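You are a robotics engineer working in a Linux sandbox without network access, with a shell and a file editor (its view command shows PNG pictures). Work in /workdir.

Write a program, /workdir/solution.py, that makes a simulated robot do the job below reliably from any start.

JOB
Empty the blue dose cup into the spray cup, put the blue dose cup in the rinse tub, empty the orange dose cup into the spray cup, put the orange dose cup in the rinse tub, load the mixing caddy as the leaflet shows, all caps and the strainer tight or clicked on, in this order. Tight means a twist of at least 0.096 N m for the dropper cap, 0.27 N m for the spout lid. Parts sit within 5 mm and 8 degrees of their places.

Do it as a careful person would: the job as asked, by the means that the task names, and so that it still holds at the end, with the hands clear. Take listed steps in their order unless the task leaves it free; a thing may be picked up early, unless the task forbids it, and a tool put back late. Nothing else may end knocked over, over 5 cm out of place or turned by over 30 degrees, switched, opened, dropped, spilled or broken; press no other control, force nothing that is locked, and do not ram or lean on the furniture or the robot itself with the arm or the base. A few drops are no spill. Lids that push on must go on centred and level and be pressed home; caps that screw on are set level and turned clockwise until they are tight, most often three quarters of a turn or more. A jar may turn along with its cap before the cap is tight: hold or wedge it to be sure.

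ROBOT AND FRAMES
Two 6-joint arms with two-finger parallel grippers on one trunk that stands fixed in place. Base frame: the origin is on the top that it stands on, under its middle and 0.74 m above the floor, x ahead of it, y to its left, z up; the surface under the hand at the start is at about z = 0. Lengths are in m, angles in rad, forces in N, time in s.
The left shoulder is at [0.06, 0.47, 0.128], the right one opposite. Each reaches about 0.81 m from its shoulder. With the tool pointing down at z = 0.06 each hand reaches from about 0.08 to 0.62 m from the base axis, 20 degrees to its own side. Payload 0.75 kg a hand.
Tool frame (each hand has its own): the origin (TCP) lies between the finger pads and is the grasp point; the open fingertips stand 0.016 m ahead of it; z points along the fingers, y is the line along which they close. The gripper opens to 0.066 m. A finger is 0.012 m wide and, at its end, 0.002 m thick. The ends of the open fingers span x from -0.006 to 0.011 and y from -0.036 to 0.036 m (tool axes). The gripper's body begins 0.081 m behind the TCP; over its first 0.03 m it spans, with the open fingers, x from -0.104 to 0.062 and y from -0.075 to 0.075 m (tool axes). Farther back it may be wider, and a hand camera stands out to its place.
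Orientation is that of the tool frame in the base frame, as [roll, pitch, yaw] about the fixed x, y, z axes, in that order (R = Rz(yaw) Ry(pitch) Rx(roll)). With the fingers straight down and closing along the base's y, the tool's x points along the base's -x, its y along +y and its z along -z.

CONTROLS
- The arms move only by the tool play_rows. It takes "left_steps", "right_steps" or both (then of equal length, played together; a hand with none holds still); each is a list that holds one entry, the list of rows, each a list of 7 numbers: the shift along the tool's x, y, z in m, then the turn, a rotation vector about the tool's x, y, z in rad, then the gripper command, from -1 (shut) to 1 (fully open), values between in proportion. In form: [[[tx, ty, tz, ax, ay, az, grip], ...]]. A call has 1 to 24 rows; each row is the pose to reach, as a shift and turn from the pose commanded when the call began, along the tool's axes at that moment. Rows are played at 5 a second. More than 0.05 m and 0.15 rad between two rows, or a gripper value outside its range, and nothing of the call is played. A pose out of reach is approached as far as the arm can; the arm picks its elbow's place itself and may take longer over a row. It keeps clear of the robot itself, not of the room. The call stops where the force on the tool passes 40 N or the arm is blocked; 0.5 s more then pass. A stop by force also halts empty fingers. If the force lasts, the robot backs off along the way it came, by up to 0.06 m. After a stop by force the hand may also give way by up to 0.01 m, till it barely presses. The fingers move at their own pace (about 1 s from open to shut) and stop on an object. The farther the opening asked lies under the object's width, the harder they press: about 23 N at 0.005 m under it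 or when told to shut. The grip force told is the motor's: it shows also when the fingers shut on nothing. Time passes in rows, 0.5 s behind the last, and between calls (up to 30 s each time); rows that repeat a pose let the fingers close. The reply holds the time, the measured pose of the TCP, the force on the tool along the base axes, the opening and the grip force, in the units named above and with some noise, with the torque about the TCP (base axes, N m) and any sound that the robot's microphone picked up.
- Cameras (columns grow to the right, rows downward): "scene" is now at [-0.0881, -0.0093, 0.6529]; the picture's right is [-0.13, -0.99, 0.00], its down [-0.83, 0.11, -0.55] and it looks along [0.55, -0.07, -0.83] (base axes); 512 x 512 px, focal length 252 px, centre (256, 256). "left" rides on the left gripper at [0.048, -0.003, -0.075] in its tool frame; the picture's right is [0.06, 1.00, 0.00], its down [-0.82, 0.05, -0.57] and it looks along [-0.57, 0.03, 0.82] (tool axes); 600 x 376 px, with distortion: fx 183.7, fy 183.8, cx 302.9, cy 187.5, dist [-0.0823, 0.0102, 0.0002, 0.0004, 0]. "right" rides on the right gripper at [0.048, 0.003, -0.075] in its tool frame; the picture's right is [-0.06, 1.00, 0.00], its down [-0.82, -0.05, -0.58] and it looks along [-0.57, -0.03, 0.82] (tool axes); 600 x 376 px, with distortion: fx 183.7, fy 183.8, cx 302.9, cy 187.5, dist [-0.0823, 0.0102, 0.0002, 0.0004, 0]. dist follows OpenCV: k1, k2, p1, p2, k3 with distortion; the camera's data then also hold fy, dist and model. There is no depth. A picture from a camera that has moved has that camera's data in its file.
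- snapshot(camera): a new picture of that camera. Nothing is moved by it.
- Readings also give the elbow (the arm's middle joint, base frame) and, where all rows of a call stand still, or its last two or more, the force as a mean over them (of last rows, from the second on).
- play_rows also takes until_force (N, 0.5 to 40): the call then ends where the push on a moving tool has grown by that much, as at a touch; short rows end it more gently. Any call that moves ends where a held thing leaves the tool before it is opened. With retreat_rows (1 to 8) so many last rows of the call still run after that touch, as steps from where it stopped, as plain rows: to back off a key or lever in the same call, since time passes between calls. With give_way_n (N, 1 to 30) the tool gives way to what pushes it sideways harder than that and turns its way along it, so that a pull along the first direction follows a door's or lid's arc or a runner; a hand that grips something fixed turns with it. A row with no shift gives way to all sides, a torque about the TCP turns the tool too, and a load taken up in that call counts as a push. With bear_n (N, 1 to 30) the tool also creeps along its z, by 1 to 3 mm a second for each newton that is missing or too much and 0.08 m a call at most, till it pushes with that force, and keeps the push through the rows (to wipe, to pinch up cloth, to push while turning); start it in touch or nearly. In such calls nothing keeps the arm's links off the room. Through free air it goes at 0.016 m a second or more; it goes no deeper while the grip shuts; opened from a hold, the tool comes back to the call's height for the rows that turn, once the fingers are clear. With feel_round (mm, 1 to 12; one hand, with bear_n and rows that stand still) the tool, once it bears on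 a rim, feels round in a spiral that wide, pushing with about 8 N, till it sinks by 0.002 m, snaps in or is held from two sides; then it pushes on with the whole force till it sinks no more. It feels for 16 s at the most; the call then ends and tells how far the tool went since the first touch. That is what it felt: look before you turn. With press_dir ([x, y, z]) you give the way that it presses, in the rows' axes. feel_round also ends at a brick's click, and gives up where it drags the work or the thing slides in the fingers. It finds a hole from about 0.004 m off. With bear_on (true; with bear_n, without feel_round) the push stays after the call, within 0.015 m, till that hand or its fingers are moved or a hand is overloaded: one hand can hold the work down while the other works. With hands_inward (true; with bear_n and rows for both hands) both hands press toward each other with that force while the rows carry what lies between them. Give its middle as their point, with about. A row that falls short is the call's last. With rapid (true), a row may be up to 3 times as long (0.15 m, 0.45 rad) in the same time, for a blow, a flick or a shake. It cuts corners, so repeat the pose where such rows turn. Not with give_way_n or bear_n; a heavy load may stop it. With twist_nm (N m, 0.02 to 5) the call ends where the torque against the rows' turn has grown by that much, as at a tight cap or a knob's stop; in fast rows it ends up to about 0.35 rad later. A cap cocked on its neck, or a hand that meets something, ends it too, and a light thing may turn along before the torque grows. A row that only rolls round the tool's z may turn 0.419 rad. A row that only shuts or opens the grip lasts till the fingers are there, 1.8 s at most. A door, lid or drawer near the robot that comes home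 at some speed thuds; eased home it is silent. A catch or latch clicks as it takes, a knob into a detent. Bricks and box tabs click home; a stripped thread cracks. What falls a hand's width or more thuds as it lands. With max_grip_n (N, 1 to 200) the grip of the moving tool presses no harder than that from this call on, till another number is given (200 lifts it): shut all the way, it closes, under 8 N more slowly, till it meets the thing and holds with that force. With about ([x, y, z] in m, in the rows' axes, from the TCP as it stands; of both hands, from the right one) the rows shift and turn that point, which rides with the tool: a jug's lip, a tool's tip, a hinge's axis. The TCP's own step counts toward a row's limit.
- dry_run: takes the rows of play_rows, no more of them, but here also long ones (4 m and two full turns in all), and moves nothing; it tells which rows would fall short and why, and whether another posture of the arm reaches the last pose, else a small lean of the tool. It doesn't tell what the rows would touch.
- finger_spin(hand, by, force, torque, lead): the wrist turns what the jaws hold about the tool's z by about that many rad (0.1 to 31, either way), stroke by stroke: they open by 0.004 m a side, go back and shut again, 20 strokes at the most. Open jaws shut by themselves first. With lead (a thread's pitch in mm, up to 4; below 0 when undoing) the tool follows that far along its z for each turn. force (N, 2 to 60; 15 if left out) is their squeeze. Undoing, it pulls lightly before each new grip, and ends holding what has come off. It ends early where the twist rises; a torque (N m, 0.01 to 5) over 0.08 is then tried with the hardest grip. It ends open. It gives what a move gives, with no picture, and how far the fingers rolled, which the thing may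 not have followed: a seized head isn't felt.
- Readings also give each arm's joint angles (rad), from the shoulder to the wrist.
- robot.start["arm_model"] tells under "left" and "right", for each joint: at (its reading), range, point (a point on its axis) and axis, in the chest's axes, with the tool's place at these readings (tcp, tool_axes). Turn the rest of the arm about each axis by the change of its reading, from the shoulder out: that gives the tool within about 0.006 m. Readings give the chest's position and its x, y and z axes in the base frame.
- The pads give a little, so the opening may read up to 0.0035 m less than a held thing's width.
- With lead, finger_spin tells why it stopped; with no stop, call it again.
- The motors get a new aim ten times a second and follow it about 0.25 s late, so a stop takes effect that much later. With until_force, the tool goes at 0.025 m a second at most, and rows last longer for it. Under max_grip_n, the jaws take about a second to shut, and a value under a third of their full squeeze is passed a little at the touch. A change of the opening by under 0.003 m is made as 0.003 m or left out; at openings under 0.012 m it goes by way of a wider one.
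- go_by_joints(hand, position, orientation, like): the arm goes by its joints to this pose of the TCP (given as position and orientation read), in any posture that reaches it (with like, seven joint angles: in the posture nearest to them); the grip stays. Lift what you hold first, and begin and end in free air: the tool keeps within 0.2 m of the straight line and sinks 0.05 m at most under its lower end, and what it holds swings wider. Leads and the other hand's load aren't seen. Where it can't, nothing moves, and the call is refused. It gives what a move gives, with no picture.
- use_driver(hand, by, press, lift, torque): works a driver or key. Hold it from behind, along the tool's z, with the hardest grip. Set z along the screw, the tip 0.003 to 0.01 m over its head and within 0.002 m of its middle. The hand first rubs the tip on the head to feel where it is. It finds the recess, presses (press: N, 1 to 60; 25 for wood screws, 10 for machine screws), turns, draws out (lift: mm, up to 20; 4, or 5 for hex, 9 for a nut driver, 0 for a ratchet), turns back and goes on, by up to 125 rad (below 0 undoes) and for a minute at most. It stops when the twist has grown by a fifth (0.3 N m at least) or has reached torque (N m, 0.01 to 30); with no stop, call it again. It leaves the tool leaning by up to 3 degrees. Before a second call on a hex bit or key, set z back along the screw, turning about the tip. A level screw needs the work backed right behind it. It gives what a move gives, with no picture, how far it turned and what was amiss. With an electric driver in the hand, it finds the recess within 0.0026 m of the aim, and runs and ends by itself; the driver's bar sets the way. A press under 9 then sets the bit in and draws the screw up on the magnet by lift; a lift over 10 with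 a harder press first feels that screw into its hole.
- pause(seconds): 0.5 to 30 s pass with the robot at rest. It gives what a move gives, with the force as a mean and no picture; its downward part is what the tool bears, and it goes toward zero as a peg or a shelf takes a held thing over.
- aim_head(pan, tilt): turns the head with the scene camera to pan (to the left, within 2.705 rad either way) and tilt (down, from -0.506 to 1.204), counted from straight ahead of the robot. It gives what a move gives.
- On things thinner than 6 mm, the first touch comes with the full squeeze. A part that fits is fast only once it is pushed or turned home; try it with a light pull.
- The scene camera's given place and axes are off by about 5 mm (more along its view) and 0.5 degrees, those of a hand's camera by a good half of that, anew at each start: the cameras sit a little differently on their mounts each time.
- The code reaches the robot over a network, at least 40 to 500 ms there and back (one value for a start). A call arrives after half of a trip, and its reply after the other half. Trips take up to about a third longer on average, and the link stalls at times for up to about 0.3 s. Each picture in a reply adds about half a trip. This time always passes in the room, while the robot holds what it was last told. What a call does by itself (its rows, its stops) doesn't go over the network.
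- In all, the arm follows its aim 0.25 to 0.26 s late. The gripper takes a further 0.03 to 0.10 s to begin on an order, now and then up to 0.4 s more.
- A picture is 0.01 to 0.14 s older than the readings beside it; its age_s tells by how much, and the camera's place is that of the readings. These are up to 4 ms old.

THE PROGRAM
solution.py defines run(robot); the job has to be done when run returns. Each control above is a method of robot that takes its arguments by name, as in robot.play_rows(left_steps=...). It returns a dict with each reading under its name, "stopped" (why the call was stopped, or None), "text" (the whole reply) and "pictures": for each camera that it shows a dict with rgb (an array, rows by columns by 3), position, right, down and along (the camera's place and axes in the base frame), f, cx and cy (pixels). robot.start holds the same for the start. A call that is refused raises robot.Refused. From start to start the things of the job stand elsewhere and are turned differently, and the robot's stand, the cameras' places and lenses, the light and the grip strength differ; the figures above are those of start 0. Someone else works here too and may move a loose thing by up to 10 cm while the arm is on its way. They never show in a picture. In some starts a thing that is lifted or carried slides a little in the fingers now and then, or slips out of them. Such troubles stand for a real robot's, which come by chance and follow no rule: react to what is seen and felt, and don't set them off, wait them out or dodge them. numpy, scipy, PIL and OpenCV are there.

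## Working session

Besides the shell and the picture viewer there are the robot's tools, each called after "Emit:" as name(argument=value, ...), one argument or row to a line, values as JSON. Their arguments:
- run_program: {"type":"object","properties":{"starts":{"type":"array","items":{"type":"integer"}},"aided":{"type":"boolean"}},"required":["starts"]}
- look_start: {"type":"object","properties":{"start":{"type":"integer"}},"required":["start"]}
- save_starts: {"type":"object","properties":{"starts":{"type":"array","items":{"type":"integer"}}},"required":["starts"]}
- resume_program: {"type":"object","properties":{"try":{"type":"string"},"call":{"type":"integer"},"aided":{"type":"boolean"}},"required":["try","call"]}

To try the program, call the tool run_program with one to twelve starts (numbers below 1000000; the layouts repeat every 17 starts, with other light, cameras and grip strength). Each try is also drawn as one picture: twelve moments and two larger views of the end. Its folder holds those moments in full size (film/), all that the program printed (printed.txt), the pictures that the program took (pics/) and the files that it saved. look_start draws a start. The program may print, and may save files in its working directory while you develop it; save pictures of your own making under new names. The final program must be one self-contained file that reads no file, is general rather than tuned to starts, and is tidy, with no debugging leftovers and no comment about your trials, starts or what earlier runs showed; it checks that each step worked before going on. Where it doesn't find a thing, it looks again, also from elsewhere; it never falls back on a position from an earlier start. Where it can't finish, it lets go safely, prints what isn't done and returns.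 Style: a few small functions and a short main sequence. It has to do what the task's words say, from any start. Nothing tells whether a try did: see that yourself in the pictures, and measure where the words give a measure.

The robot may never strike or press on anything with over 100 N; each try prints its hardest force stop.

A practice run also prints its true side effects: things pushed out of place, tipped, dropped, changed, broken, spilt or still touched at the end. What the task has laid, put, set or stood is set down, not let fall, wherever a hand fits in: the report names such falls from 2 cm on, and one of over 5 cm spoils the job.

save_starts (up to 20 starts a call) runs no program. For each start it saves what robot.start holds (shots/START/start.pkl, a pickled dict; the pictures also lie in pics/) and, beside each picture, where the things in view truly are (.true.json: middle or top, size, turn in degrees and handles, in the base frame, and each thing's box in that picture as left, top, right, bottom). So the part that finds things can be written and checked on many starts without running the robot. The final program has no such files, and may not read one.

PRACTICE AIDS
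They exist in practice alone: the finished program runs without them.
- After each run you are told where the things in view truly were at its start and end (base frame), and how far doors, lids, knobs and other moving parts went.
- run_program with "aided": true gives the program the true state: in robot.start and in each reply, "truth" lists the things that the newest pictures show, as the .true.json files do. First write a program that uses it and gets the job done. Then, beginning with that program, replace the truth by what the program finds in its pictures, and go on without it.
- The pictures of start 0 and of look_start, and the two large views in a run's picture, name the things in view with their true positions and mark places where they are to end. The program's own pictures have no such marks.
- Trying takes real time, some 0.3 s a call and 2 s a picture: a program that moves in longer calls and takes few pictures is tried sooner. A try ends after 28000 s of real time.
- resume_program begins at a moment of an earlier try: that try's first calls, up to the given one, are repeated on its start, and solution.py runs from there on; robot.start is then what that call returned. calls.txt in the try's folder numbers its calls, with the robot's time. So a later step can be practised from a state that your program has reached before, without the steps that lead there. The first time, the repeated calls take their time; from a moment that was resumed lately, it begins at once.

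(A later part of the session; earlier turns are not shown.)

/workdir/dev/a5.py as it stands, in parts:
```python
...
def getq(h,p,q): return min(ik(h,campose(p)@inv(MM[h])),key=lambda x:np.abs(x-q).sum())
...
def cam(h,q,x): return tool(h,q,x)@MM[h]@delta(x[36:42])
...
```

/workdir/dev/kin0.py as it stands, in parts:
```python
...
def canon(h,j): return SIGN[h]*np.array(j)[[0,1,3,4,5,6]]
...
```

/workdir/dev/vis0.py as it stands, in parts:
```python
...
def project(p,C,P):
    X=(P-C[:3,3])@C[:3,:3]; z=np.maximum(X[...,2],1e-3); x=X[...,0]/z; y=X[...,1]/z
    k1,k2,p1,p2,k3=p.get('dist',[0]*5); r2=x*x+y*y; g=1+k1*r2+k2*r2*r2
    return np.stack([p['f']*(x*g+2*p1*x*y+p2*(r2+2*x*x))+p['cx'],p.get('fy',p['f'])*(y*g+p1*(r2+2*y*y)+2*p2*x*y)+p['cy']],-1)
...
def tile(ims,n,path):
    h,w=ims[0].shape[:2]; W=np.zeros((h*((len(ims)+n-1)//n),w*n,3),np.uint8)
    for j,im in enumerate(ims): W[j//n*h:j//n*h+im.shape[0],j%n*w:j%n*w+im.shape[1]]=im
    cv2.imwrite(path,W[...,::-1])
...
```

```bash
cd /workdir; cat dev/kin0.py; cat dev/vis0.py; cat dev/cad0.py; cat dev/a4.py; cat dev/a5.py; cat solution.py
```

```text
import numpy as np
from scipy.spatial.transform import Rotation as Rot
SIGN={'left':np.array([-1,1,1,-1,1,-1.]),'right':np.ones(6)}
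SH={'left':np.array([0.06,0.47,0.128]),'right':np.array([0.06,-0.47,0.128])}
def Rz(a): c,s=np.cos(a),np.sin(a); return np.array([[c,-s,0],[s,c,0],[0,0,1.]])
def Ry(a): c,s=np.cos(a),np.sin(a); return np.array([[c,0,s],[0,1,0],[-s,0,c]])
def Rx(a): c,s=np.cos(a),np.sin(a); return np.array([[1,0,0],[0,c,-s],[0,s,c]])
def canon(h,j): return SIGN[h]*np.array(j)[[0,1,3,4,5,6]]
def fk(h,q):
    R1=Rz(q[0]); R3=R1@Ry(q[1]+q[2]); R=R3@Rz(q[3])@Ry(q[4])@Rz(q[5])
    T=np.eye(4); T[:3,:3]=R
    T[:3,3]=SH[h]+R1@Ry(q[1])@[0.06,0,0.3]+R3@[0,0,0.3]+0.1997*R[:,2]
    return T
def pose(r,h):
    T=np.eye(4); T[:3,:3]=Rot.from_euler('xyz',r[h+'_orientation']).as_matrix(); T[:3,3]=r[h+'_position']; return T
def campose(p):
    T=np.eye(4); T[:3,:3]=Rot.from_matrix(np.c_[p['right'],p['down'],p['along']]).as_matrix(); T[:3,3]=p['position']; return T
LO=np.array([-3.05,-1.81,0.25,-3.05,-1.83,-3.05]); HI=np.array([3.05,1.22,3.10,3.05,2.19,3.05])
L1=np.hypot(.06,.3); A1=np.arctan2(.06,.3); L2=.3
def ik(h,T):
    w=T[:3,3]-0.1997*T[:3,2]-SH[h]
    q1=np.arctan2(w[1],w[0]); r=np.hypot(w[0],w[1]); d=np.hypot(r,w[2])
    c=(d*d-L1*L1-L2*L2)/(2*L1*L2)
    if abs(c)>1: return []
    e=np.arccos(c); a=np.arctan2(r,w[2])-np.arctan2(L2*np.sin(e),L1+L2*c)
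    q2=a-A1; q3=e+A1
    W=(Rz(q1)@Ry(q2+q3)).T@T[:3,:3]
    out=[]
    for s in (1,-1):
        q5=s*np.arccos(np.clip(W[2,2],-1,1)); q4=np.arctan2(s*W[1,2],s*W[0,2]); q6=np.arctan2(s*W[2,1],-s*W[2,0])
        q=np.array([q1,q2,q3,q4,q5,q6])
        if (q>LO).all() and (q<HI).all(): out.append(q)
    return out
def mk(p,R):
    T=np.eye(4); T[:3,:3]=R; T[:3,3]=p; return T
inv=np.linalg.inv
def row(T0,T,g):
    D=inv(T0)@T; return [*D[:3,3],*Rot.from_matrix(D[:3,:3]).as_rotvec(),g]
class Rec:
    def __init__(s,robot):
        s.r=robot; s.log=[]; s.start=robot.start; s.Refused=robot.Refused; s.log.append(('start',{},robot.start))
    def __getattr__(s,n):
        def f(**k):
            r=getattr(s.r,n)(**k); s.log.append((n,k,r)); return r
        return f
    def save(s):
        import pickle; pickle.dump(s.log,open('log.pkl','wb'))
class Mv:
    def __init__(s,robot,h):
        s.r=robot; s.h=h; s.g=1; s.last=robot.start
        T=pose(robot.start,h); s.sync(T)
    def sync(s,T):
        s.last=s.r.go_by_joints(hand=s.h,position=T[:3,3].tolist(),orientation=Rot.from_matrix(T[:3,:3]).as_euler('xyz').tolist()); s.cmd=T
    def q(s): return canon(s.h,s.last[s.h+'_joint angles'])
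    def play(s,Ts,**k):
        for i in range(0,len(Ts),24):
            ch=Ts[i:i+24]
            s.last=s.r.play_rows(**{s.h+'_steps':[[row(s.cmd,T,s.g) for T in ch]]},**k); s.cmd=ch[-1]
            if s.last['stopped']: print('STOP',s.last['stopped'])
    def goq(s,q):
        q0=min(ik(s.h,s.cmd),key=lambda x:np.abs(x-s.q()).sum())
        n=1
        while True:
            Ts=[fk(s.h,q0+(q-q0)*i/n) for i in range(n+1)]
            rs=[row(a,b,0) for a,b in zip(Ts,Ts[1:])]
            if all(np.linalg.norm(r[:3])<.04 and np.linalg.norm(r[3:6])<.13 for r in rs): break
            n+=1
        s.play(Ts[1:]+[Ts[-1]]*2)
from kin0 import *
import cv2,pickle
np.set_printoptions(precision=4,suppress=True,linewidth=200)
def project(p,C,P):
    X=(P-C[:3,3])@C[:3,:3]; z=np.maximum(X[...,2],1e-3); x=X[...,0]/z; y=X[...,1]/z
    k1,k2,p1,p2,k3=p.get('dist',[0]*5); r2=x*x+y*y; g=1+k1*r2+k2*r2*r2
    return np.stack([p['f']*(x*g+2*p1*x*y+p2*(r2+2*x*x))+p['cx'],p.get('fy',p['f'])*(y*g+p1*(r2+2*y*y)+2*p2*x*y)+p['cy']],-1)
def ray(p,C,uv):
    K=np.array([[p['f'],0,p['cx']],[0,p.get('fy',p['f']),p['cy']],[0,0,1]])
    xy=cv2.undistortPointsIter(np.array(uv,float).reshape(-1,1,2),K,np.array(p.get('dist',[0.]*5),float),None,None,(3,50,1e-9)).reshape(-1,2)
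    return np.c_[xy,np.ones(len(xy))]@C[:3,:3].T
def tile(ims,n,path):
    h,w=ims[0].shape[:2]; W=np.zeros((h*((len(ims)+n-1)//n),w*n,3),np.uint8)
    for j,im in enumerate(ims): W[j//n*h:j//n*h+im.shape[0],j%n*w:j%n*w+im.shape[1]]=im
    cv2.imwrite(path,W[...,::-1])
def dots(im,uv,c=(255,0,0),s=1):
    for u,v in uv:
        if np.isfinite(u) and abs(u)<5000 and abs(v)<5000: cv2.circle(im,(int(round((u+.5)*s-.5)),int(round((v+.5)*s-.5))),0,c,-1)
from vis0 import *
from scipy.optimize import least_squares
from scipy.ndimage import gaussian_filter1d
HOLES=np.array([[.038,.080,.026],[.038,-.005,.022],[.038,-.08,.0187],[-.038,0,.027]])
def model(H=HOLES):
    P=[];N=[];I=[]
    cs=np.array([[-.08,-.125,.032],[.08,-.125,.032],[.08,.125,.032],[-.08,.125,.032]])
    for i in range(4):
        a,b=cs[i],cs[(i+1)%4]; L=np.linalg.norm(b-a); n=int(L/.004); t=(np.arange(n)[:,None]+.5)/n
        P.append(a+(b-a)*t); N.append(np.tile(np.cross((b-a)/L,[0,0,1]),(n,1))); I+=[i]*n
    for j,(x,y,r) in enumerate(H):
        a=np.arange(40)*2*np.pi/40; d=np.c_[np.cos(a),np.sin(a),0*a]
        P.append([x,y,.032]+r*d); N.append(-d); I+=[4+j]*40
    return np.vstack(P),np.vstack(N),np.array(I)
def delta(x): return mk(x[:3],Rot.from_rotvec(x[3:6]).as_matrix())
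def measure(p,C,P,N,R,mask,top):
    im=p['rgb'].astype(np.float32)
    uv=project(p,C,P); t=project(p,C,P+1e-4*np.cross([0,0,1],N))-uv; t/=np.linalg.norm(t,axis=1)[:,None]+1e-12
    n=np.c_[t[:,1],-t[:,0]]; n*=np.sign(((project(p,C,P+1e-4*N)-uv)*n).sum(1))[:,None]
    s=np.arange(-R-4,R+4.01,.5)
    prof=0
    for k in(-1,0,1):
        g=(uv[:,None]+s[None,:,None]*n[:,None]+k*t[:,None]).astype(np.float32)
        prof=prof+cv2.remap(im,g[...,0],g[...,1],cv2.INTER_CUBIC)/3
    bad=cv2.remap(mask,g[...,0],g[...,1],cv2.INTER_NEAREST,borderValue=1)>0
    prof=(prof/255)**2.2
    L=np.log(prof+.004)
    G=np.linalg.norm(gaussian_filter1d(prof,1.2,axis=1,order=1),axis=2)
    GL=np.linalg.norm(gaussian_filter1d(L,1.2,axis=1,order=1),axis=2)
    dis=np.linalg.norm(L-np.log((top/255)**2.2+.004),axis=2)
    sim=np.exp(-(dis/.45)**2)
    sc=np.minimum(GL,.1)*np.roll(sim,5,1)*(1-np.roll(sim,-3,1))
    G=np.linalg.norm(gaussian_filter1d(prof**(1/2.2),1.2,axis=1,order=1),axis=2)
    pk=(G>=np.roll(G,1,1))&(G>=np.roll(G,-1,1))&(np.abs(s)<=R)&~bad&~np.roll(bad,5,1)&~np.roll(bad,-3,1)
    sc=sc*pk*np.exp(-.5*(s/R)**2); j=np.clip(sc.argmax(1),1,len(s)-2); i=np.arange(len(j))
    a,b,c=G[i,j-1],G[i,j],G[i,j+1]; off=s[j]+.25*(a-c)/(a-2*b+c-1e-9)
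    Z=((P-C[:3,3])@C[:3,:3]); vis=(Z[:,2]>.03)&(np.hypot(Z[:,0],Z[:,1])<2.6*Z[:,2])
    return uv+off[:,None]*n,n,(sc[i,j]>.015)&vis
def fit(p,mask,W,H=HOLES):
    P,N,I=model(H); P=P@W[:3,:3].T+W[:3,3]; N=N@W[:3,:3].T; C0=campose(p); C=C0; x=np.zeros(6)
    for R in(25,18,12,8,5,3,2,2):
        uv=project(p,C,(P-.012*N)[I<4]).round().astype(int); ok=(uv[:,0]>=0)&(uv[:,0]<600)&(uv[:,1]>=0)&(uv[:,1]<376); uv=uv[ok]; uv=uv[mask[uv[:,1],uv[:,0]]==0]
        uv2=project(p,C,(P-.008*N)[I>=4]).round().astype(int); ok=(uv2[:,0]>=0)&(uv2[:,0]<600)&(uv2[:,1]>=0)&(uv2[:,1]<376); uv2=uv2[ok]; uv=np.vstack([uv,uv2[mask[uv2[:,1],uv2[:,0]]==0]])
        top=np.median(p['rgb'][uv[:,1],uv[:,0]],axis=0)
        m,n,ok=measure(p,C,P,N,R,mask,top)
        f=lambda x:np.r_[((project(p,C0@delta(x),P[ok])-m[ok])*n[ok]).sum(1),x/np.r_[[.02]*3,[.06]*3]*R/4]
        o=least_squares(f,x,loss='cauchy',f_scale=R/5,x_scale=.01); x=o.x; C=C0@delta(x)
    return C,m,n,ok,o.fun[:-6]
if __name__=='__main__':
    log=pickle.load(open('../runs/003_start0/log.pkl','rb'))
    S=[(k['camera'],r['pictures'][k['camera']],log[i+1][2]) for i,(n,k,r) in enumerate(log[:-1]) if n=='snapshot']
    W=mk([.336,-.1,0],np.eye(3)); D=[]; ims=[]
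    for h,p,r in S:
        mask=cv2.dilate(np.load(f'mask_{h}.npy'),np.ones((3,3)))
        C,m,n,ok,res=fit(p,mask,W); D.append(dict(h=h,p={k:v for k,v in p.items() if k!='rgb'},r=r,C=C,m=m,n=n,ok=ok,res=res))
        C0=campose(p); E=Rot.from_matrix(C[:3,:3]@C0[:3,:3].T).as_rotvec(degrees=True)
        T=pose(r,h); T2=C@inv(C0)@T
        print(h[0],ok.sum(),round(np.median(np.abs(res)),2),canon(h,r[h+'_joint angles']).round(2),(1000*(T2-T)[:3,3]).round(1),E.round(1))
    pickle.dump(D,open('D.pkl','wb'))
from vis0 import *
log=pickle.load(open('../runs/004_start0/log.pkl','rb'))
S=[(log[i-1][1]['camera'],log[i-1][2]['pictures'][log[i-1][1]['camera']],log[i-2][2],r) for i,(n,k,r) in enumerate(log) if n=='tag']
def virt(p,C,c,half,n=320):
    z=c-C[:3,3]; d=np.linalg.norm(z); z/=d; x=np.cross(z,[0,0,1]); x/=np.linalg.norm(x); y=np.cross(z,x)
    g=np.linspace(-half,half,n); P=c+g[None,:,None]*x+g[:,None,None]*y
    uv=project(p,C,P).astype(np.float32); return cv2.remap(p['rgb'],uv[...,0],uv[...,1],cv2.INTER_CUBIC)
if __name__=='__main__':
    ims=[virt(p,campose(p),np.array(t['t']['centre']),max(t['t']['size'])*.6+.014) for h,p,r,t in S if t['k']>=0]
    tile(ims[:18],6,'../view/a.png'); tile(ims[18:],6,'../view/b.png')
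    tile([p['rgb'] for h,p,r,t in S if t['k']==-1]+[p['rgb'] for h,p,r,t in S if t['k']==-2][1::2][:4],3,'../view/c.png')
from cad0 import *
D=pickle.load(open('D.pkl','rb'))
W=np.array([.336,-.1,0])
def grav(h,q):
    a2=q[1]+A1; a3=q[1]+q[2]; z=(Rz(-q[0])@fk(h,q)[:3,:3])[:,2]
    ax4=np.array([np.sin(a3),0,np.cos(a3)]); ax5=Ry(a3)@Rz(q[3])@[0,1,0]; t=np.cross(z,[0,0,-1])
    return np.sin(a2),np.sin(a3),t[1],t@ax4,t@ax5
MM={h:mk([.0476,s*.0028,-.0748],Rot.from_euler('xyz',[-35.1,0,90+s*3.43],degrees=True).as_matrix()) for h,s in(('left',-1),('right',1))}
def getq(h,p,q): return min(ik(h,campose(p)@inv(MM[h])),key=lambda x:np.abs(x-q).sum())
def tr(*p): return mk(p,np.eye(3))
def rr(R): return mk([0,0,0],R)
def tool(h,q,x):
    g=grav(h,q); e=x[:36].reshape(6,6)
    q=q+np.array([0,x[42]*(g[0]*.55+g[1]*.35+g[2]*.1),x[43]*(g[1]*.75+.25*g[2]),x[44]*g[3],x[45]*g[4],0])
    return tr(*SH[h])@delta(e[0])@rr(Rz(q[0]))@delta(e[1])@rr(Ry(q[1]))@tr(.06,0,.3)@delta(e[2])@rr(Ry(q[2]))@tr(0,0,.2)@delta(e[3])@rr(Rz(q[3]))@tr(0,0,.1)@delta(e[4])@rr(Ry(q[4]))@tr(0,0,.1)@delta(e[5])@rr(Rz(q[5]))@tr(0,0,.0997)
def cam(h,q,x): return tool(h,q,x)@MM[h]@delta(x[36:42])
def intr(p,x): p=dict(p); p['f']*=1+x[46]; p['fy']*=1+x[46]; p['cx']+=x[47]*184; p['cy']+=x[48]*184; p['dist']=p['dist']+np.r_[x[49],0,0,0,0]; return p
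if __name__=='__main__':
  X={}
  for h in('left','right'):
    Dh=[d for d in D if d['h']==h]
    for d in Dh: d['q']=getq(h,d['p'],canon(h,d['r'][h+'_joint angles']))
    for mode in (0,1,2):
        sg=np.full((6,6),[.001]*3+[.003]*3); sg[0,:3]=.005; sg[0,3:]=.005
        for i,a in enumerate([5,4,4,5,4,5]): sg[i,a]=.03
        if mode==0: sg[1:,:3]=1e-5; sg[sg==.003]=1e-5
        sg=np.r_[sg.ravel(),[.003]*3,[.006]*3,[.01]*4,[.01 if mode==2 else 1e-6]*4,[.001]*12,[.0003]*2]
        def f(x):
            P,N,I=model(HOLES+x[50:62].reshape(4,3)); P=P+W+N*(I<4)[:,None]*x[62]
            return np.concatenate([((project(intr(d['p'],x),cam(h,d['q'],x),P[d['ok']])-d['m'][d['ok']])*d['n'][d['ok']]).sum(1) for d in Dh]+[x/sg])
        o=least_squares(f,np.zeros(len(sg)),loss='soft_l1',f_scale=.5,x_scale=sg,max_nfev=12)
        print(h,mode,'med',np.median(np.abs(o.fun[:-64])).round(3),'single',np.median(np.abs(np.concatenate([d['res'] for d in Dh]))).round(3)); print((o.x[:42].reshape(7,6)*1000).round(1)); print((o.x[42:]*1000).round(1))
        if mode==1: X[h]=o.x
  pickle.dump(X,open('X.pkl','wb'))
import sys,time; sys.path.insert(0,'/workdir/dev')
from kin0 import *
np.set_printoptions(precision=1,suppress=True,linewidth=200)
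def run(robot):
    t0=time.time()
    R=Rec(robot); h='right'; m=Mv(R,h)
    q0=np.array([.7,.2,1.3,0,np.pi-1.5,0.3]); m.goq(q0); T0=fk(h,q0)
    def show(tag,r,qc):
        T=pose(r,h); q=min(ik(h,T),key=lambda x:np.abs(x-q0).sum())
        R.log.append(('tag',{},dict(tag=tag,q=q,qc=qc)))
        print(tag,r['clock'],'cmd',1000*(qc-q0),'q',1000*(q-q0),'j',1000*(canon(h,r[h+'_joint angles'])-q0),'p',1000*(T-T0)[:3,3],'F',np.array(r[h+'_contact_force']))
    show('arr',m.last,q0)
    for i in range(6):
        show('rest',R.pause(seconds=.5 if i<5 else 10),q0)
        p=R.snapshot(camera=h)['pictures'][h]; print('   cam',1000*(inv(T0)@campose(p))[:3,3])
    for j,st in enumerate([2,6,4,3,3,3]):
        q=q0.copy()
        for s in [1]*5+[-1]*10+[1]*5:
            q[j]+=s*st/1000*(1 if j!=1 else 1.5); m.play([fk(h,q)]*3); show(f'j{j}',m.last,q)
    R.save(); print('real',time.time()-t0, t0%1000)
```

```bash
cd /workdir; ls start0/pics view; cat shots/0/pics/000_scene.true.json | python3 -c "
import json,sys
d=json.load(sys.stdin)
for t in (d if isinstance(d,list) else d.get('things',d)): print(t)"
```

```text
start0/pics:
000_left.json
000_left.png
000_right.json
000_right.png
000_scene.json
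000_scene.png

view:
a.png
all0.png
all1.png
all2.png
all3.png
all4.png
b.png
c.png
leaf0.png
{'name': 'blue dose cup', 'centre': [0.354, 0.075, 0.03], 'size': [0.035, 0.035, 0.044], 'yaw': -21.0, 'tilt': 0, 'foot_top_z': [0.008, 0.052], 'box': [202, 243, 214, 260]}
{'name': 'spray cup', 'centre': [0.48, 0.043, 0.045], 'size': [0.052, 0.052, 0.082], 'yaw': 119.0, 'tilt': 11, 'foot_top_z': [-0.001, 0.091], 'box': [209, 201, 226, 231]}
{'name': 'rinse tub inside', 'top': [0.322, 0.349, 0.004], 'size': [0.08, 0.15], 'yaw': -71.0}
{'name': 'orange dose cup', 'centre': [0.566, 0.284, 0.022], 'size': [0.035, 0.035, 0.044], 'yaw': -128.0, 'tilt': 0, 'foot_top_z': [0.0, 0.044], 'box': [138, 200, 152, 216]}
{'name': 'mixing caddy', 'centre': [0.336, -0.1, 0.016], 'size': [0.25, 0.16, 0.032], 'yaw': -90.0, 'tilt': 0, 'foot_top_z': [0.0, 0.032], 'box': [224, 226, 315, 284]}
{'name': 'reducer dropper', 'centre': [0.458, -0.338, 0.082], 'size': [0.051, 0.051, 0.148], 'yaw': 135.0, 'tilt': 0, 'foot_top_z': [0.008, 0.156], 'box': [324, 181, 350, 223]}
{'name': 'gloss dropper', 'centre': [0.333, -0.378, 0.067], 'size': [0.042, 0.042, 0.118], 'yaw': -90.0, 'tilt': 0, 'foot_top_z': [0.008, 0.126], 'box': [349, 218, 374, 252]}
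{'name': 'paint dropper', 'centre': [0.266, -0.489, 0.049], 'size': [0.036, 0.036, 0.097], 'yaw': -98.0, 'tilt': 0, 'foot_top_z': [0.0, 0.097], 'box': [392, 240, 418, 267]}
{'name': 'dropper cap', 'centre': [0.509, -0.433, 0.01], 'size': [0.029, 0.029, 0.019], 'yaw': 20.0, 'tilt': 0, 'foot_top_z': [0.0, 0.019], 'box': [348, 199, 358, 209]}
{'name': 'dropper cap', 'centre': [0.245, -0.295, 0.018], 'size': [0.027, 0.027, 0.019], 'yaw': 90.0, 'tilt': 0, 'foot_top_z': [0.008, 0.027], 'box': [334, 266, 345, 278]}
{'name': 'dropper cap', 'centre': [0.475, -0.137, 0.01], 'size': [0.025, 0.025, 0.019], 'yaw': -108.0, 'tilt': 0, 'foot_top_z': [0.0, 0.019], 'box': [268, 215, 276, 224]}
{'name': 'spout lid', 'centre': [0.194, 0.203, 0.022], 'size': [0.06, 0.06, 0.034], 'yaw': -176.0, 'tilt': 11, 'foot_top_z': [0.0, 0.045], 'box': [151, 298, 175, 322]}
{'name': 'paint strainer', 'centre': [0.234, -0.04, 0.007], 'size': [0.017, 0.017, 0.022], 'yaw': -22.0, 'tilt': 82, 'foot_top_z': [-0.005, 0.02], 'box': [247, 284, 256, 290]}
{'name': 'dust cap', 'centre': [0.565, 0.18, 0.014], 'size': [0.028, 0.028, 0.028], 'yaw': -24.0, 'tilt': 0, 'foot_top_z': [0.0, 0.028], 'box': [172, 202, 182, 214]}
{'name': 'cup board', 'centre': [0.336, 0.15, 0.004], 'size': [0.18, 0.25, 0.008], 'yaw': -90.0, 'tilt': 0, 'foot_top_z': [0.0, 0.008], 'box': [150, 229, 217, 307]}
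{'name': 'polishing cloth', 'centre': [0.338, -0.624, 0.017], 'corners': [[0.22, -0.686, 0.008], [0.264, -0.756, 0.001], [0.412, -0.642, 0.001], [0.37, -0.523, 0.001]], 'top_z': 0.049, 'own_corners': [[0.346, -0.633, 0.001], [0.391, -0.539, 0.001], [0.364, -0.552, 0.034], [0.264, -0.756, 0.001]], 'lies_open': 0.26, 'box': [394, 214, 482, 266]}
```

View /workdir/shots/0/pics/000_scene.png

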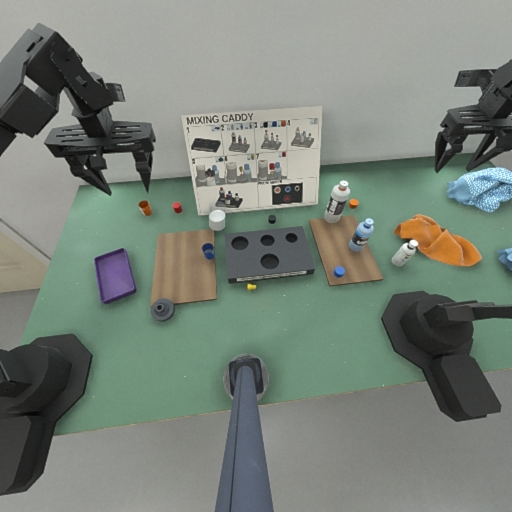

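```bash
cd /workdir/dev; cat a7.py; cat a6.py; python3 a4.py; python3 -c "
import cv2
for n in 'abc': print(cv2.imread(f'../view/{n}.png').shape)"
```

```text
from a5 import *
from a4 import S
for h in('left','right'):
    Ms=np.array([inv(pose(r,h))@campose(p) for hh,p,r,t in S if hh==h])
    print(h,Ms[:,:3,3].mean(0)*1000,Ms[:,:3,3].std(0)*1000,Rot.from_matrix(Ms[:,:3,:3]).as_euler('xyz',degrees=True).mean(0),Rot.from_matrix(Ms[:,:3,:3]).as_euler('xyz',degrees=True).std(0))
def jac(h,q):
    T=fk(h,q); J=[]
    for i in range(6):
        d=np.zeros(6); d[i]=1e-6; T2=fk(h,q+d); J.append(np.r_[T2[:3,3]-T[:3,3],Rot.from_matrix(T2[:3,:3]@T[:3,:3].T).as_rotvec()]/1e-6)
    return np.array(J).T
for run in('003','004'):
  log=pickle.load(open(f'../runs/{run}_start0/log.pkl','rb'))
  cmd={};rows={'left':[],'right':[]};prev={}
  for i,(n,k,r) in enumerate(log):
    if n=='go_by_joints': h=k['hand']; cmd[h]=mk(k['position'],Rot.from_euler('xyz',k['orientation']).as_matrix()); prev[h]=canon(h,r[h+'_joint angles'])
    if n=='play_rows':
        h='left' if 'left_steps' in k else 'right'; cmd[h]=cmd[h]@delta(np.array(k[h+'_steps'][0][-1][:6])); r0=r
        if not(i+1<len(log) and log[i+1][0]=='play_rows' and h+'_steps' in log[i+1][1] and len(k[h+'_steps'][0])==24 and np.abs(np.diff(k[h+'_steps'][0][-2:],axis=0)).max()>1e-9):
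            q=canon(h,r[h+'_joint angles']); mv=q-prev[h]; prev[h]=q
    if n=='pause':
        q=canon(h,r[h+'_joint angles']); qc=min(ik(h,cmd[h]),key=lambda x:np.abs(x-q).sum())
        tau=jac(h,q).T@np.r_[r[h+'_mean force'],r[h+'_ft_torque']]
        rows[h].append((qc-q,mv,np.array(grav(h,q)),tau,q-canon(h,r0[h+'_joint angles']),q))
  for h in rows:
    o,mv,g,tau,cr,q=[np.array(a) for a in zip(*rows[h])]; print(run,h,len(o),'creep',(1000*(cr*np.sign(mv)).mean(0)).round(1),(1000*cr.std(0)).round(1))
    for j in range(6):
        G={0:[],1:[g[:,0],g[:,1],g[:,2]],2:[g[:,1],g[:,2]],3:[g[:,3]],4:[g[:,4]],5:[]}[j]; s=np.sign(mv[:,j]); ok=np.abs(mv[:,j])>.06
        A=np.array([np.ones(len(s)),s]+G+[x*s for x in G[:2 if j==1 else 1]]).T; c=np.linalg.lstsq(A[ok],o[ok,j],rcond=None)[0]
        A2=np.array([np.ones(len(s)),tau[:,j]]+G).T; c2=np.linalg.lstsq(A2,o[:,j],rcond=None)[0]
        print('  j',j,(c*1000).round(1),'res',(1000*(A@c-o[:,j])[ok].std()).round(1),'| tau',(c2*1000).round(1),'res',(1000*(A2@c2-o[:,j]).std()).round(1),'|tau|',np.abs(tau[:,j]).mean().round(2))
from a5 import *
from a4 import S
X=pickle.load(open('X.pkl','rb'))
G=[s for s in S if s[3]['k']==-1]
ims=[]
for h,p,r,t in G:
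    C=cam(h,getq(h,p,canon(h,r[h+'_joint angles'])),X[h]); T=tool('right',canon('right',r['right_joint angles']),X['right'])
    c=(inv(T)@C)[:3,3]; print(c)
    ax=0 if abs(c[1])>abs(c[0]) else 1
    g=np.arange(-150,150,.5)/1000; z=np.arange(-250,50,.5)/1000
    P=np.zeros((600,600,3)); P[...,ax]=g[None]; P[...,2]=z[:,None]
    uv=project(p,C,P@T[:3,:3].T+T[:3,3]).astype(np.float32); im=cv2.remap(p['rgb'],uv[...,0],uv[...,1],cv2.INTER_CUBIC)
    im=(255*(im/255)**.6).astype(np.uint8)
    for k in range(0,600,40): im[::4,k+20]=(255,0,0); im[k+20,::4]=(255,0,0)
    im[:,300]=(255,255,0); im[500]=(255,255,0); ims.append(im)
tile([ims[1],ims[3],ims[2]],3,'../view/a.png')
F=[s for s in S if s[3]['k']==-2 and s[0]=='right']
ims=[]
for h,p,r,t in (F[0],F[3]):
    print(r['right_width'])
    im=cv2.resize((255*(p['rgb'][136:,280:]/255)**.55).astype(np.uint8),None,fx=3,fy=3,interpolation=cv2.INTER_CUBIC)
    for k in range(0,960,60): im[::6,k]=(255,0,0)
    for k in range(12,720,60): im[k,::6]=(255,0,0)
    ims.append(im)
tile(ims,2,'../view/b.png')
(960, 1920, 3)
(960, 1920, 3)
(1128, 1800, 3)
```

View /workdir/view/a.png

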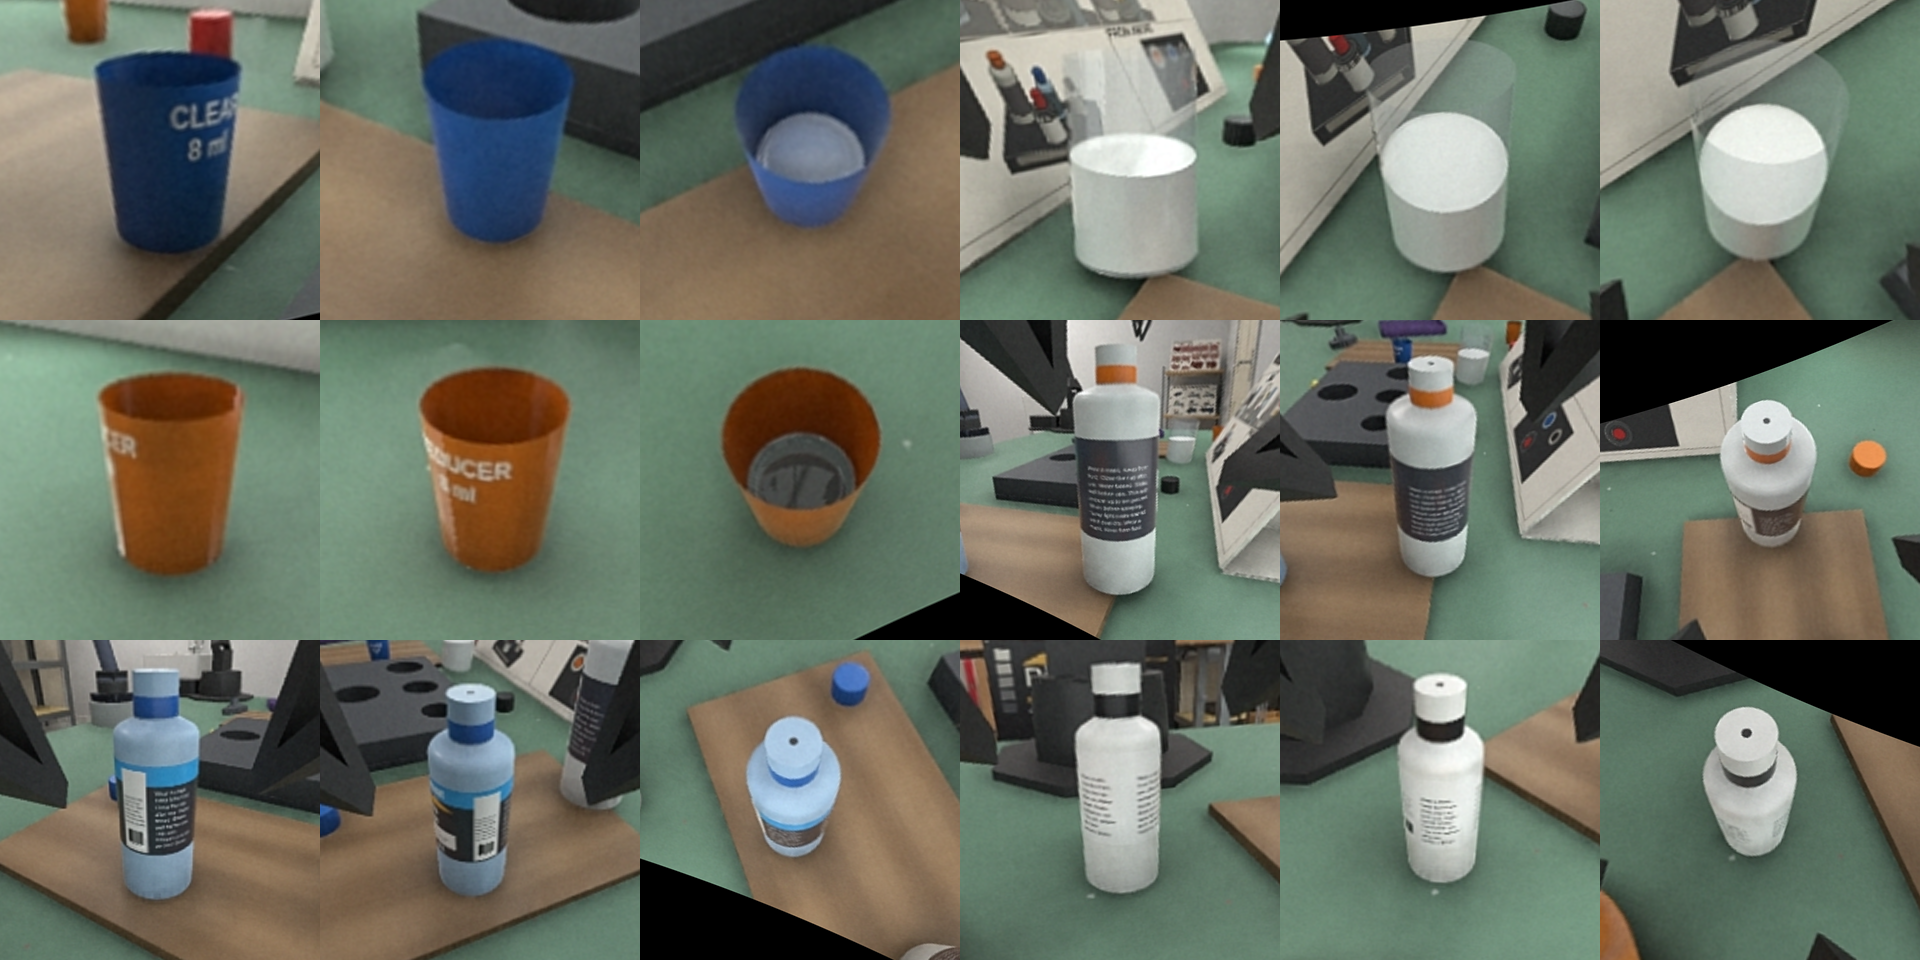

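View /workdir/view/b.png

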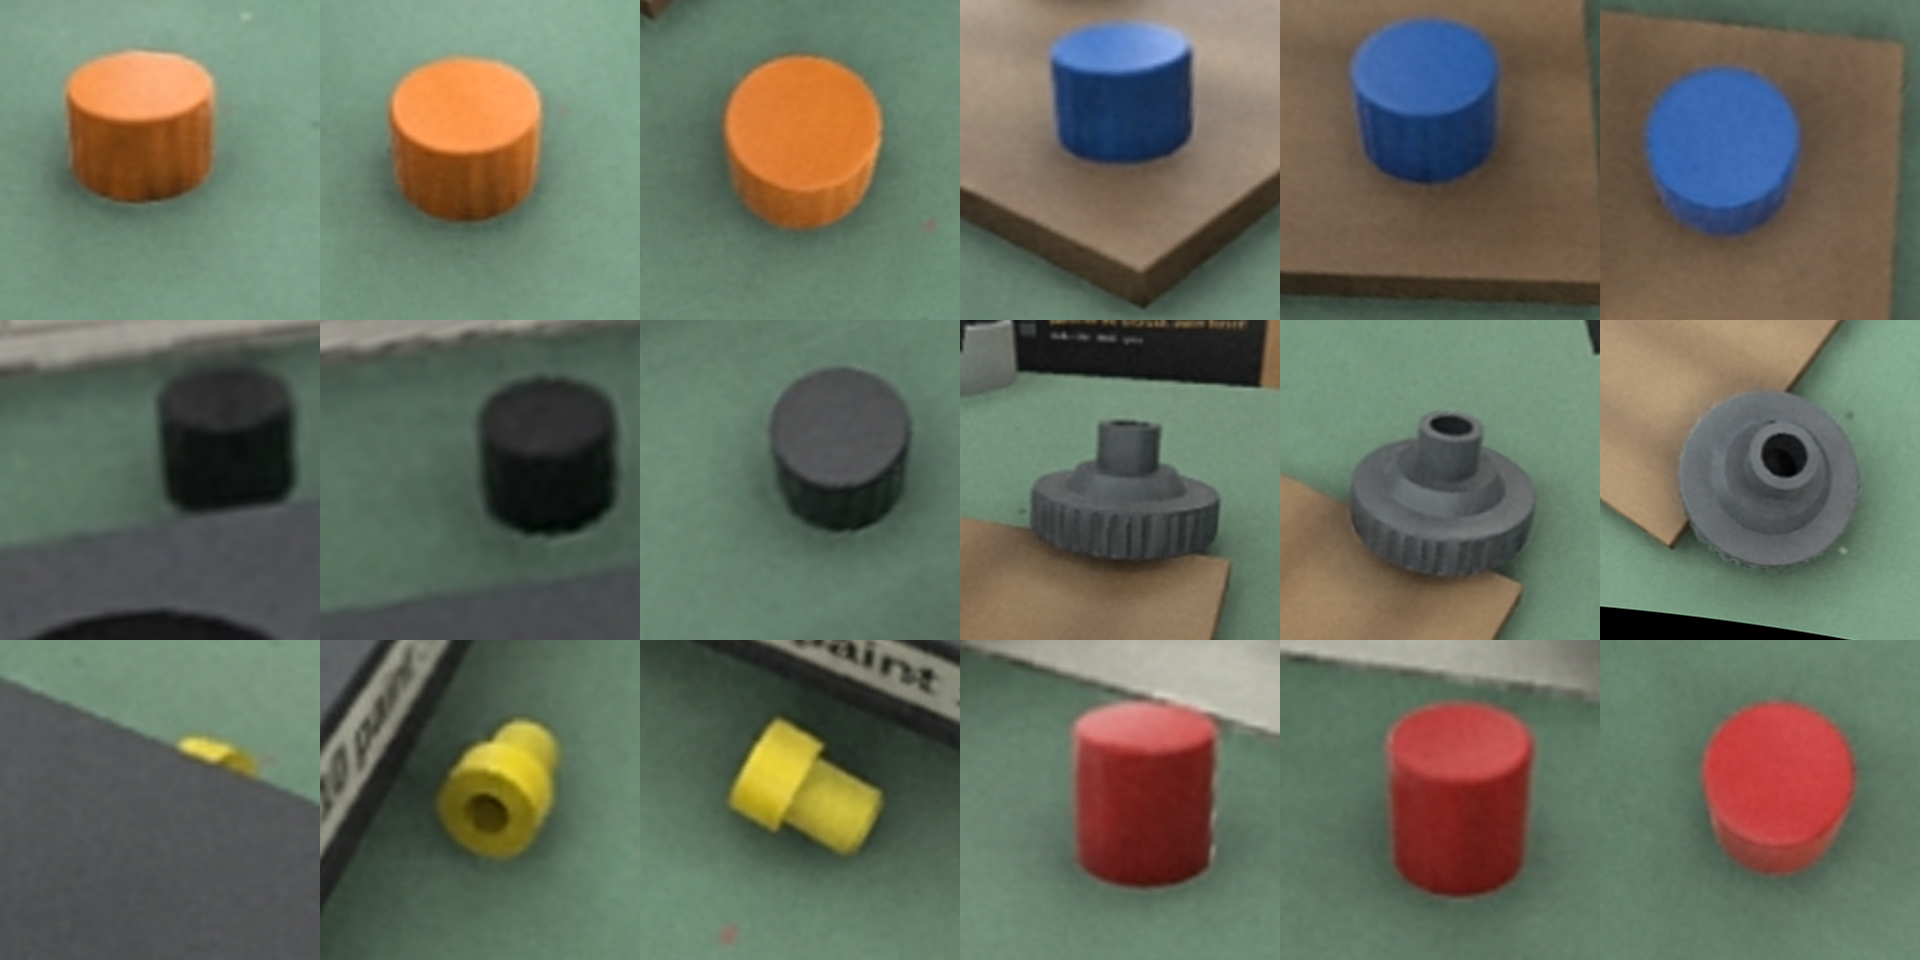

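```bash
cd /workdir; python3 - <<'E'
import json,glob
for s in range(17):
    d=json.load(open(f'shots/{s}/pics/000_scene.true.json'))
    L=d if isinstance(d,list) else d['things']
    if s==0: print(type(d), set(k for t in L for k in t))
    g={t['name']:t for t in L}
    print(s,[ (n[:9],g[n].get('centre',g[n].get('top')),g[n].get('yaw')) for n in g if any(k in n for k in('caddy','board','tub','leaf'))], [n for n in g if not any(k in n for k in('caddy','board','tub','leaf','cup','dropper','lid','strainer','cap'))])
E
grep -il leaflet -r shots/*/pics/*.true.json start0 | head -3; python3 -c "
import pickle
s=pickle.load(open('/workdir/shots/3/start.pkl','rb')); print([k for k in s]); print({k:v for k,v in s['pictures']['left'].items() if k!='rgb'}); print({k:v for k,v in s['pictures']['scene'].items() if k!='rgb'})"
```

```text
<class 'dict'> {'top', 'foot_top_z', 'box', 'centre', 'lies_open', 'tilt', 'name', 'yaw', 'own_corners', 'top_z', 'corners', 'size'}
0 [('rinse tub', [0.322, 0.349, 0.004], -71.0), ('mixing ca', [0.336, -0.1, 0.016], -90.0), ('cup board', [0.336, 0.15, 0.004], -90.0)] ['polishing cloth']
1 [('rinse tub', [0.25, 0.396, 0.004], -78.0), ('mixing ca', [0.288, -0.061, 0.016], -92.0), ('cup board', [0.286, 0.2, 0.004], -90.0)] ['polishing cloth']
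2 [('rinse tub', [0.276, 0.488, 0.004], -99.0), ('mixing ca', [0.329, 0.049, 0.016], -89.0), ('cup board', [0.336, 0.3, 0.004], -90.0)] ['polishing cloth']
3 [('rinse tub', [0.235, 0.391, 0.004], -108.0), ('mixing ca', [0.293, -0.058, 0.016], -89.0), ('cup board', [0.297, 0.203, 0.004], -94.0)] ['polishing cloth']
4 [('rinse tub', [0.291, 0.335, 0.004], -77.0), ('mixing ca', [0.316, -0.1, 0.016], -97.0), ('cup board', [0.336, 0.15, 0.004], -90.0), ('rinse tub', [0.291, 0.335, 0.011], -77.0)] []
5 [('rinse tub', [0.303, 0.438, 0.004], -85.0), ('mixing ca', [0.336, 0.0, 0.016], -90.0), ('cup board', [0.336, 0.25, 0.004], -90.0)] ['polishing cloth']
6 [('rinse tub', [0.288, 0.386, 0.004], -101.0), ('mixing ca', [0.336, -0.05, 0.016], -90.0), ('cup board', [0.307, 0.204, 0.004], -95.0)] ['polishing cloth']
7 [('rinse tub', [0.309, 0.422, 0.004], -86.0), ('mixing ca', [0.336, 0.0, 0.016], -90.0), ('cup board', [0.336, 0.25, 0.004], -90.0)] ['polishing cloth']
8 [('rinse tub', [0.275, 0.308, 0.004], -91.0), ('mixing ca', [0.286, -0.1, 0.016], -90.0), ('cup board', [0.286, 0.15, 0.004], -90.0)] ['polishing cloth']
9 [('rinse tub', [0.332, 0.443, 0.004], -85.0), ('mixing ca', [0.326, -0.002, 0.016], -88.0), ('cup board', [0.329, 0.246, 0.004], -89.0)] ['polishing cloth']
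10 [('rinse tub', [0.264, 0.374, 0.004], -92.0), ('mixing ca', [0.297, -0.037, 0.016], -88.0), ('cup board', [0.275, 0.21, 0.004], -85.0)] ['polishing cloth']
11 [('rinse tub', [0.28, 0.426, 0.004], -78.0), ('mixing ca', [0.34, -0.008, 0.016], -90.0), ('cup board', [0.324, 0.257, 0.004], -90.0)] ['polishing cloth']
12 [('rinse tub', [0.297, 0.338, 0.004], -109.0), ('mixing ca', [0.349, -0.106, 0.016], -88.0), ('cup board', [0.336, 0.15, 0.004], -90.0), ('rinse tub', [0.297, 0.338, 0.011], -109.0)] []
13 [('rinse tub', [0.283, 0.386, 0.004], -83.0), ('mixing ca', [0.333, -0.054, 0.016], -88.0), ('cup board', [0.316, 0.192, 0.004], -91.0)] ['polishing cloth']
14 [('rinse tub', [0.301, 0.335, 0.004], -79.0), ('mixing ca', [0.336, -0.1, 0.016], -90.0), ('cup board', [0.336, 0.15, 0.004], -90.0)] ['polishing cloth']
15 [('rinse tub', [0.286, 0.446, 0.004], -104.0), ('mixing ca', [0.336, 0.0, 0.016], -90.0), ('cup board', [0.318, 0.258, 0.004], -84.0)] ['polishing cloth']
16 [('rinse tub', [0.282, 0.328, 0.004], -91.0), ('mixing ca', [0.326, -0.108, 0.016], -89.0), ('cup board', [0.336, 0.15, 0.004], -90.0), ('rinse tub', [0.282, 0.328, 0.011], -91.0)] []
['stopped', 'text', 'clock', 'left_position', 'left_orientation', 'left_contact_force', 'left_ft_torque', 'left_width', 'left_finger_force', 'left_joint angles', 'left_elbow', 'right_position', 'right_orientation', 'right_contact_force', 'right_ft_torque', 'right_width', 'right_finger_force', 'right_joint angles', 'right_elbow', 'chest position', 'chest axes', 'head pan, tilt', 'pictures', 'arm_model']
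{'position': array([0.2626, 0.2775, 0.4134]), 'right': array([-0.059 ,  0.9982,  0.0071]), 'down': array([0.8211, 0.0444, 0.5691]), 'along': array([ 0.5678,  0.0394, -0.8223]), 'f': 183.7, 'cx': 302.9, 'cy': 187.5, 'fy': 183.8, 'dist': array([-0.0823,  0.0102,  0.0002,  0.0004,  0.    ]), 'model': 'radial', 'age_s': 0.038}
{'position': array([-9.010e-02, -3.000e-04,  6.501e-01]), 'right': array([-0.0045, -1.    ,  0.    ]), 'down': array([-0.8547,  0.0038, -0.5191]), 'along': array([ 0.5191, -0.0023, -0.8547]), 'f': 244.0, 'cx': 256.0, 'cy': 256.0, 'age_s': 0.044}
```

```bash
cd /workdir/dev; python3 - <<'E'
from vis0 import *
log=pickle.load(open('../runs/003_start0/log.pkl','rb'))
S=[r['pictures'][k['camera']]['rgb'] for n,k,r in log if n=='snapshot']
print(len(S))
tile([S[i] for i in (1,9,17,25,33,41,49,57,58)],3,'../view/a.png')
E
```

```text
61
```

View /workdir/view/a.png

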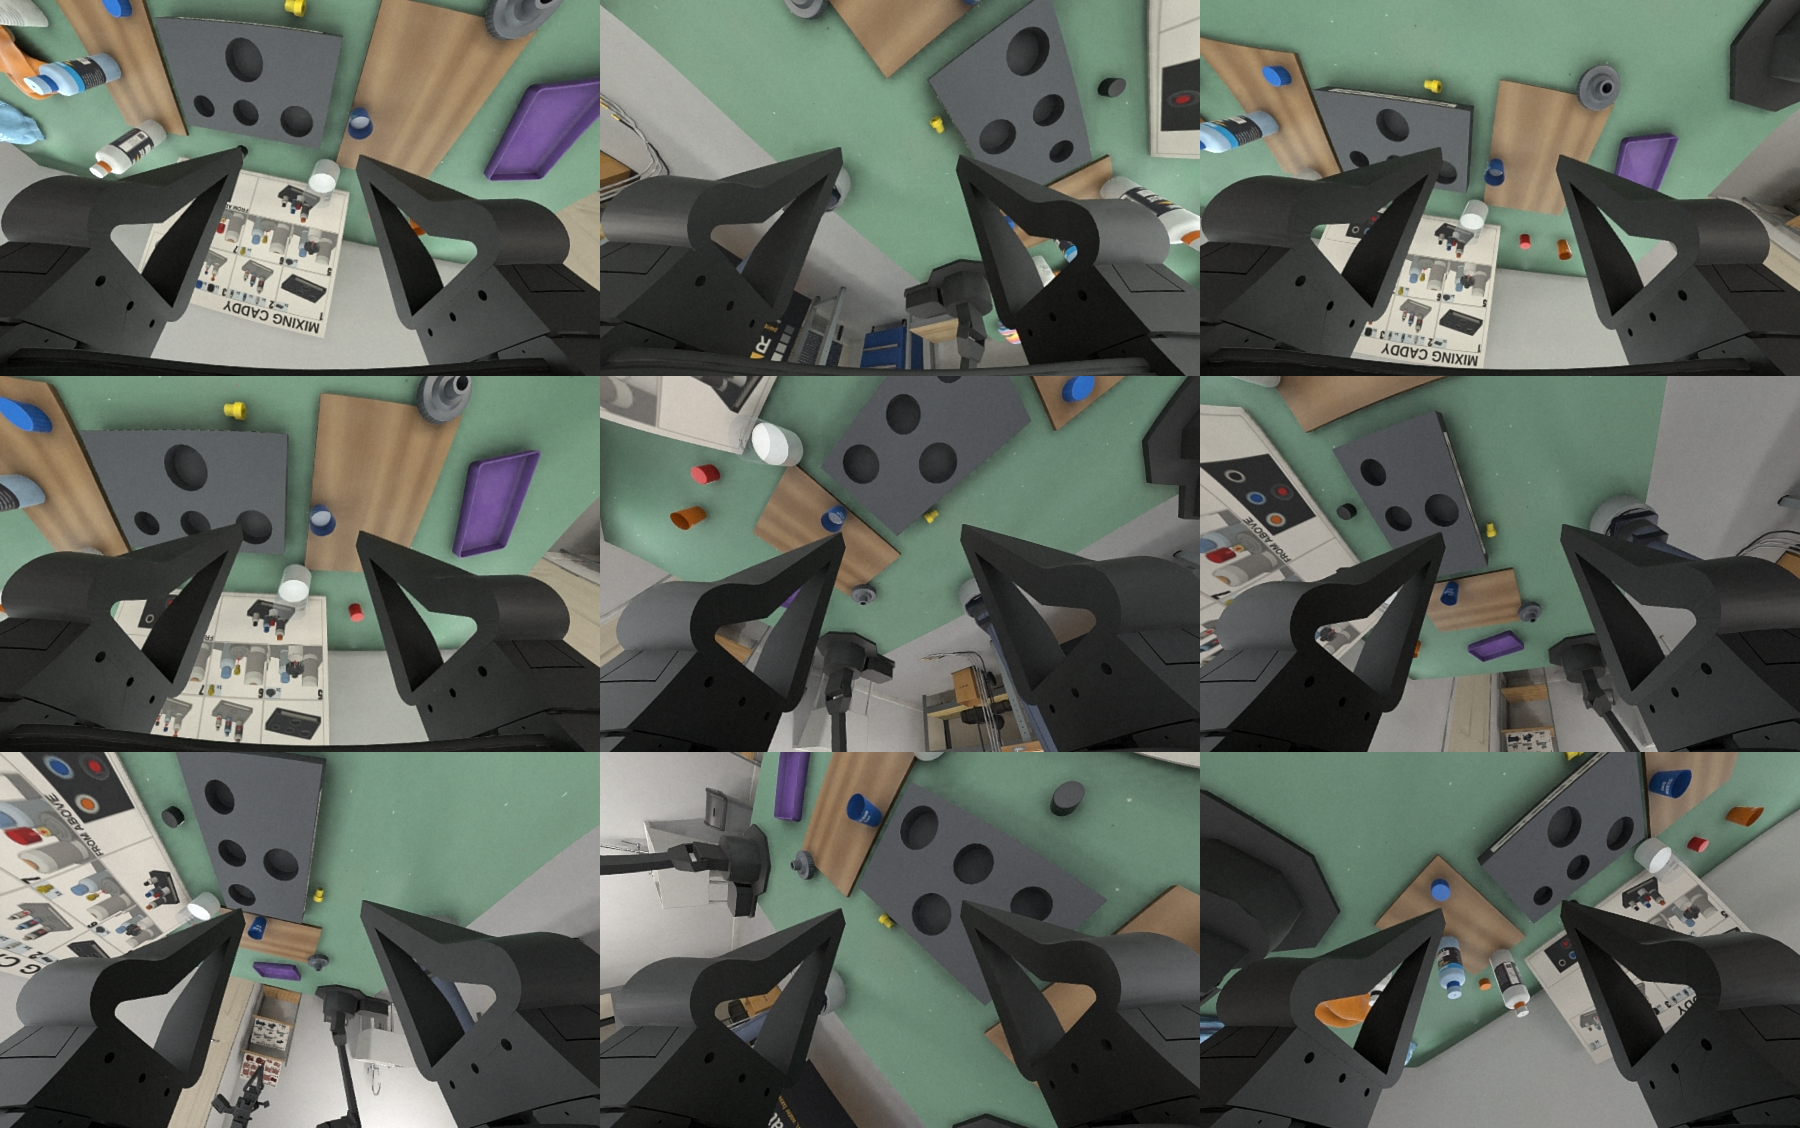

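```bash
cd /workdir/dev; cat > b1.py <<'E'
from a5 import *
from a4 import S
X=pickle.load(open('X.pkl','rb'))
log=pickle.load(open('../runs/003_start0/log.pkl','rb'))
V=[(k['camera'],r['pictures'][k['camera']],log[i+1][2]) for i,(n,k,r) in enumerate(log[:-1]) if n=='snapshot' and k['camera']!='scene']+[(h,p,r) for h,p,r,t in S if t['k']>=0]
V=[(h,dict(p,cx=p['cx']-.5,cy=p['cy']-.5),cam(h,getq(h,p,canon(h,r[h+'_joint angles'])),X[h])) for h,p,r in V]
M={h:cv2.dilate(np.load(f'mask_{h}.npy'),np.ones((3,3))) for h in X}
def mosaic(P):
    st=[]
    for h,p,C in V:
        uv=project(p,C,P).astype(np.float32); Z=(P-C[:3,3])@C[:3,:3]
        ok=(cv2.remap(M[h],uv[...,0],uv[...,1],cv2.INTER_NEAREST,borderValue=1)==0)&(Z[...,2]>.05)&(np.hypot(Z[...,0],Z[...,1])<2.2*Z[...,2])
        im=cv2.remap(p['rgb'],uv[...,0],uv[...,1],cv2.INTER_LINEAR); im=np.minimum(im,254); im[~ok]=255; st.append(im)
    st=np.sort(np.array(st),0); n=(st[...,0]<255).sum(0)
    return np.take_along_axis(st,(n//2)[None,...,None].repeat(3,-1),0)[0]
if __name__=='__main__':
    x=np.arange(.8,-.15,-.001); y=np.arange(.65,-.65,-.001); P=np.zeros((len(x),len(y),3)); P[...,0]=x[:,None]; P[...,1]=y; P[...,2]=.004
    im=mosaic(P); im[::50,::5]=(255,0,0); im[::5,::50]=(255,0,0); tile([im],1,'../view/a.png')
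E
python3 b1.py
```

```text
(no output)
```

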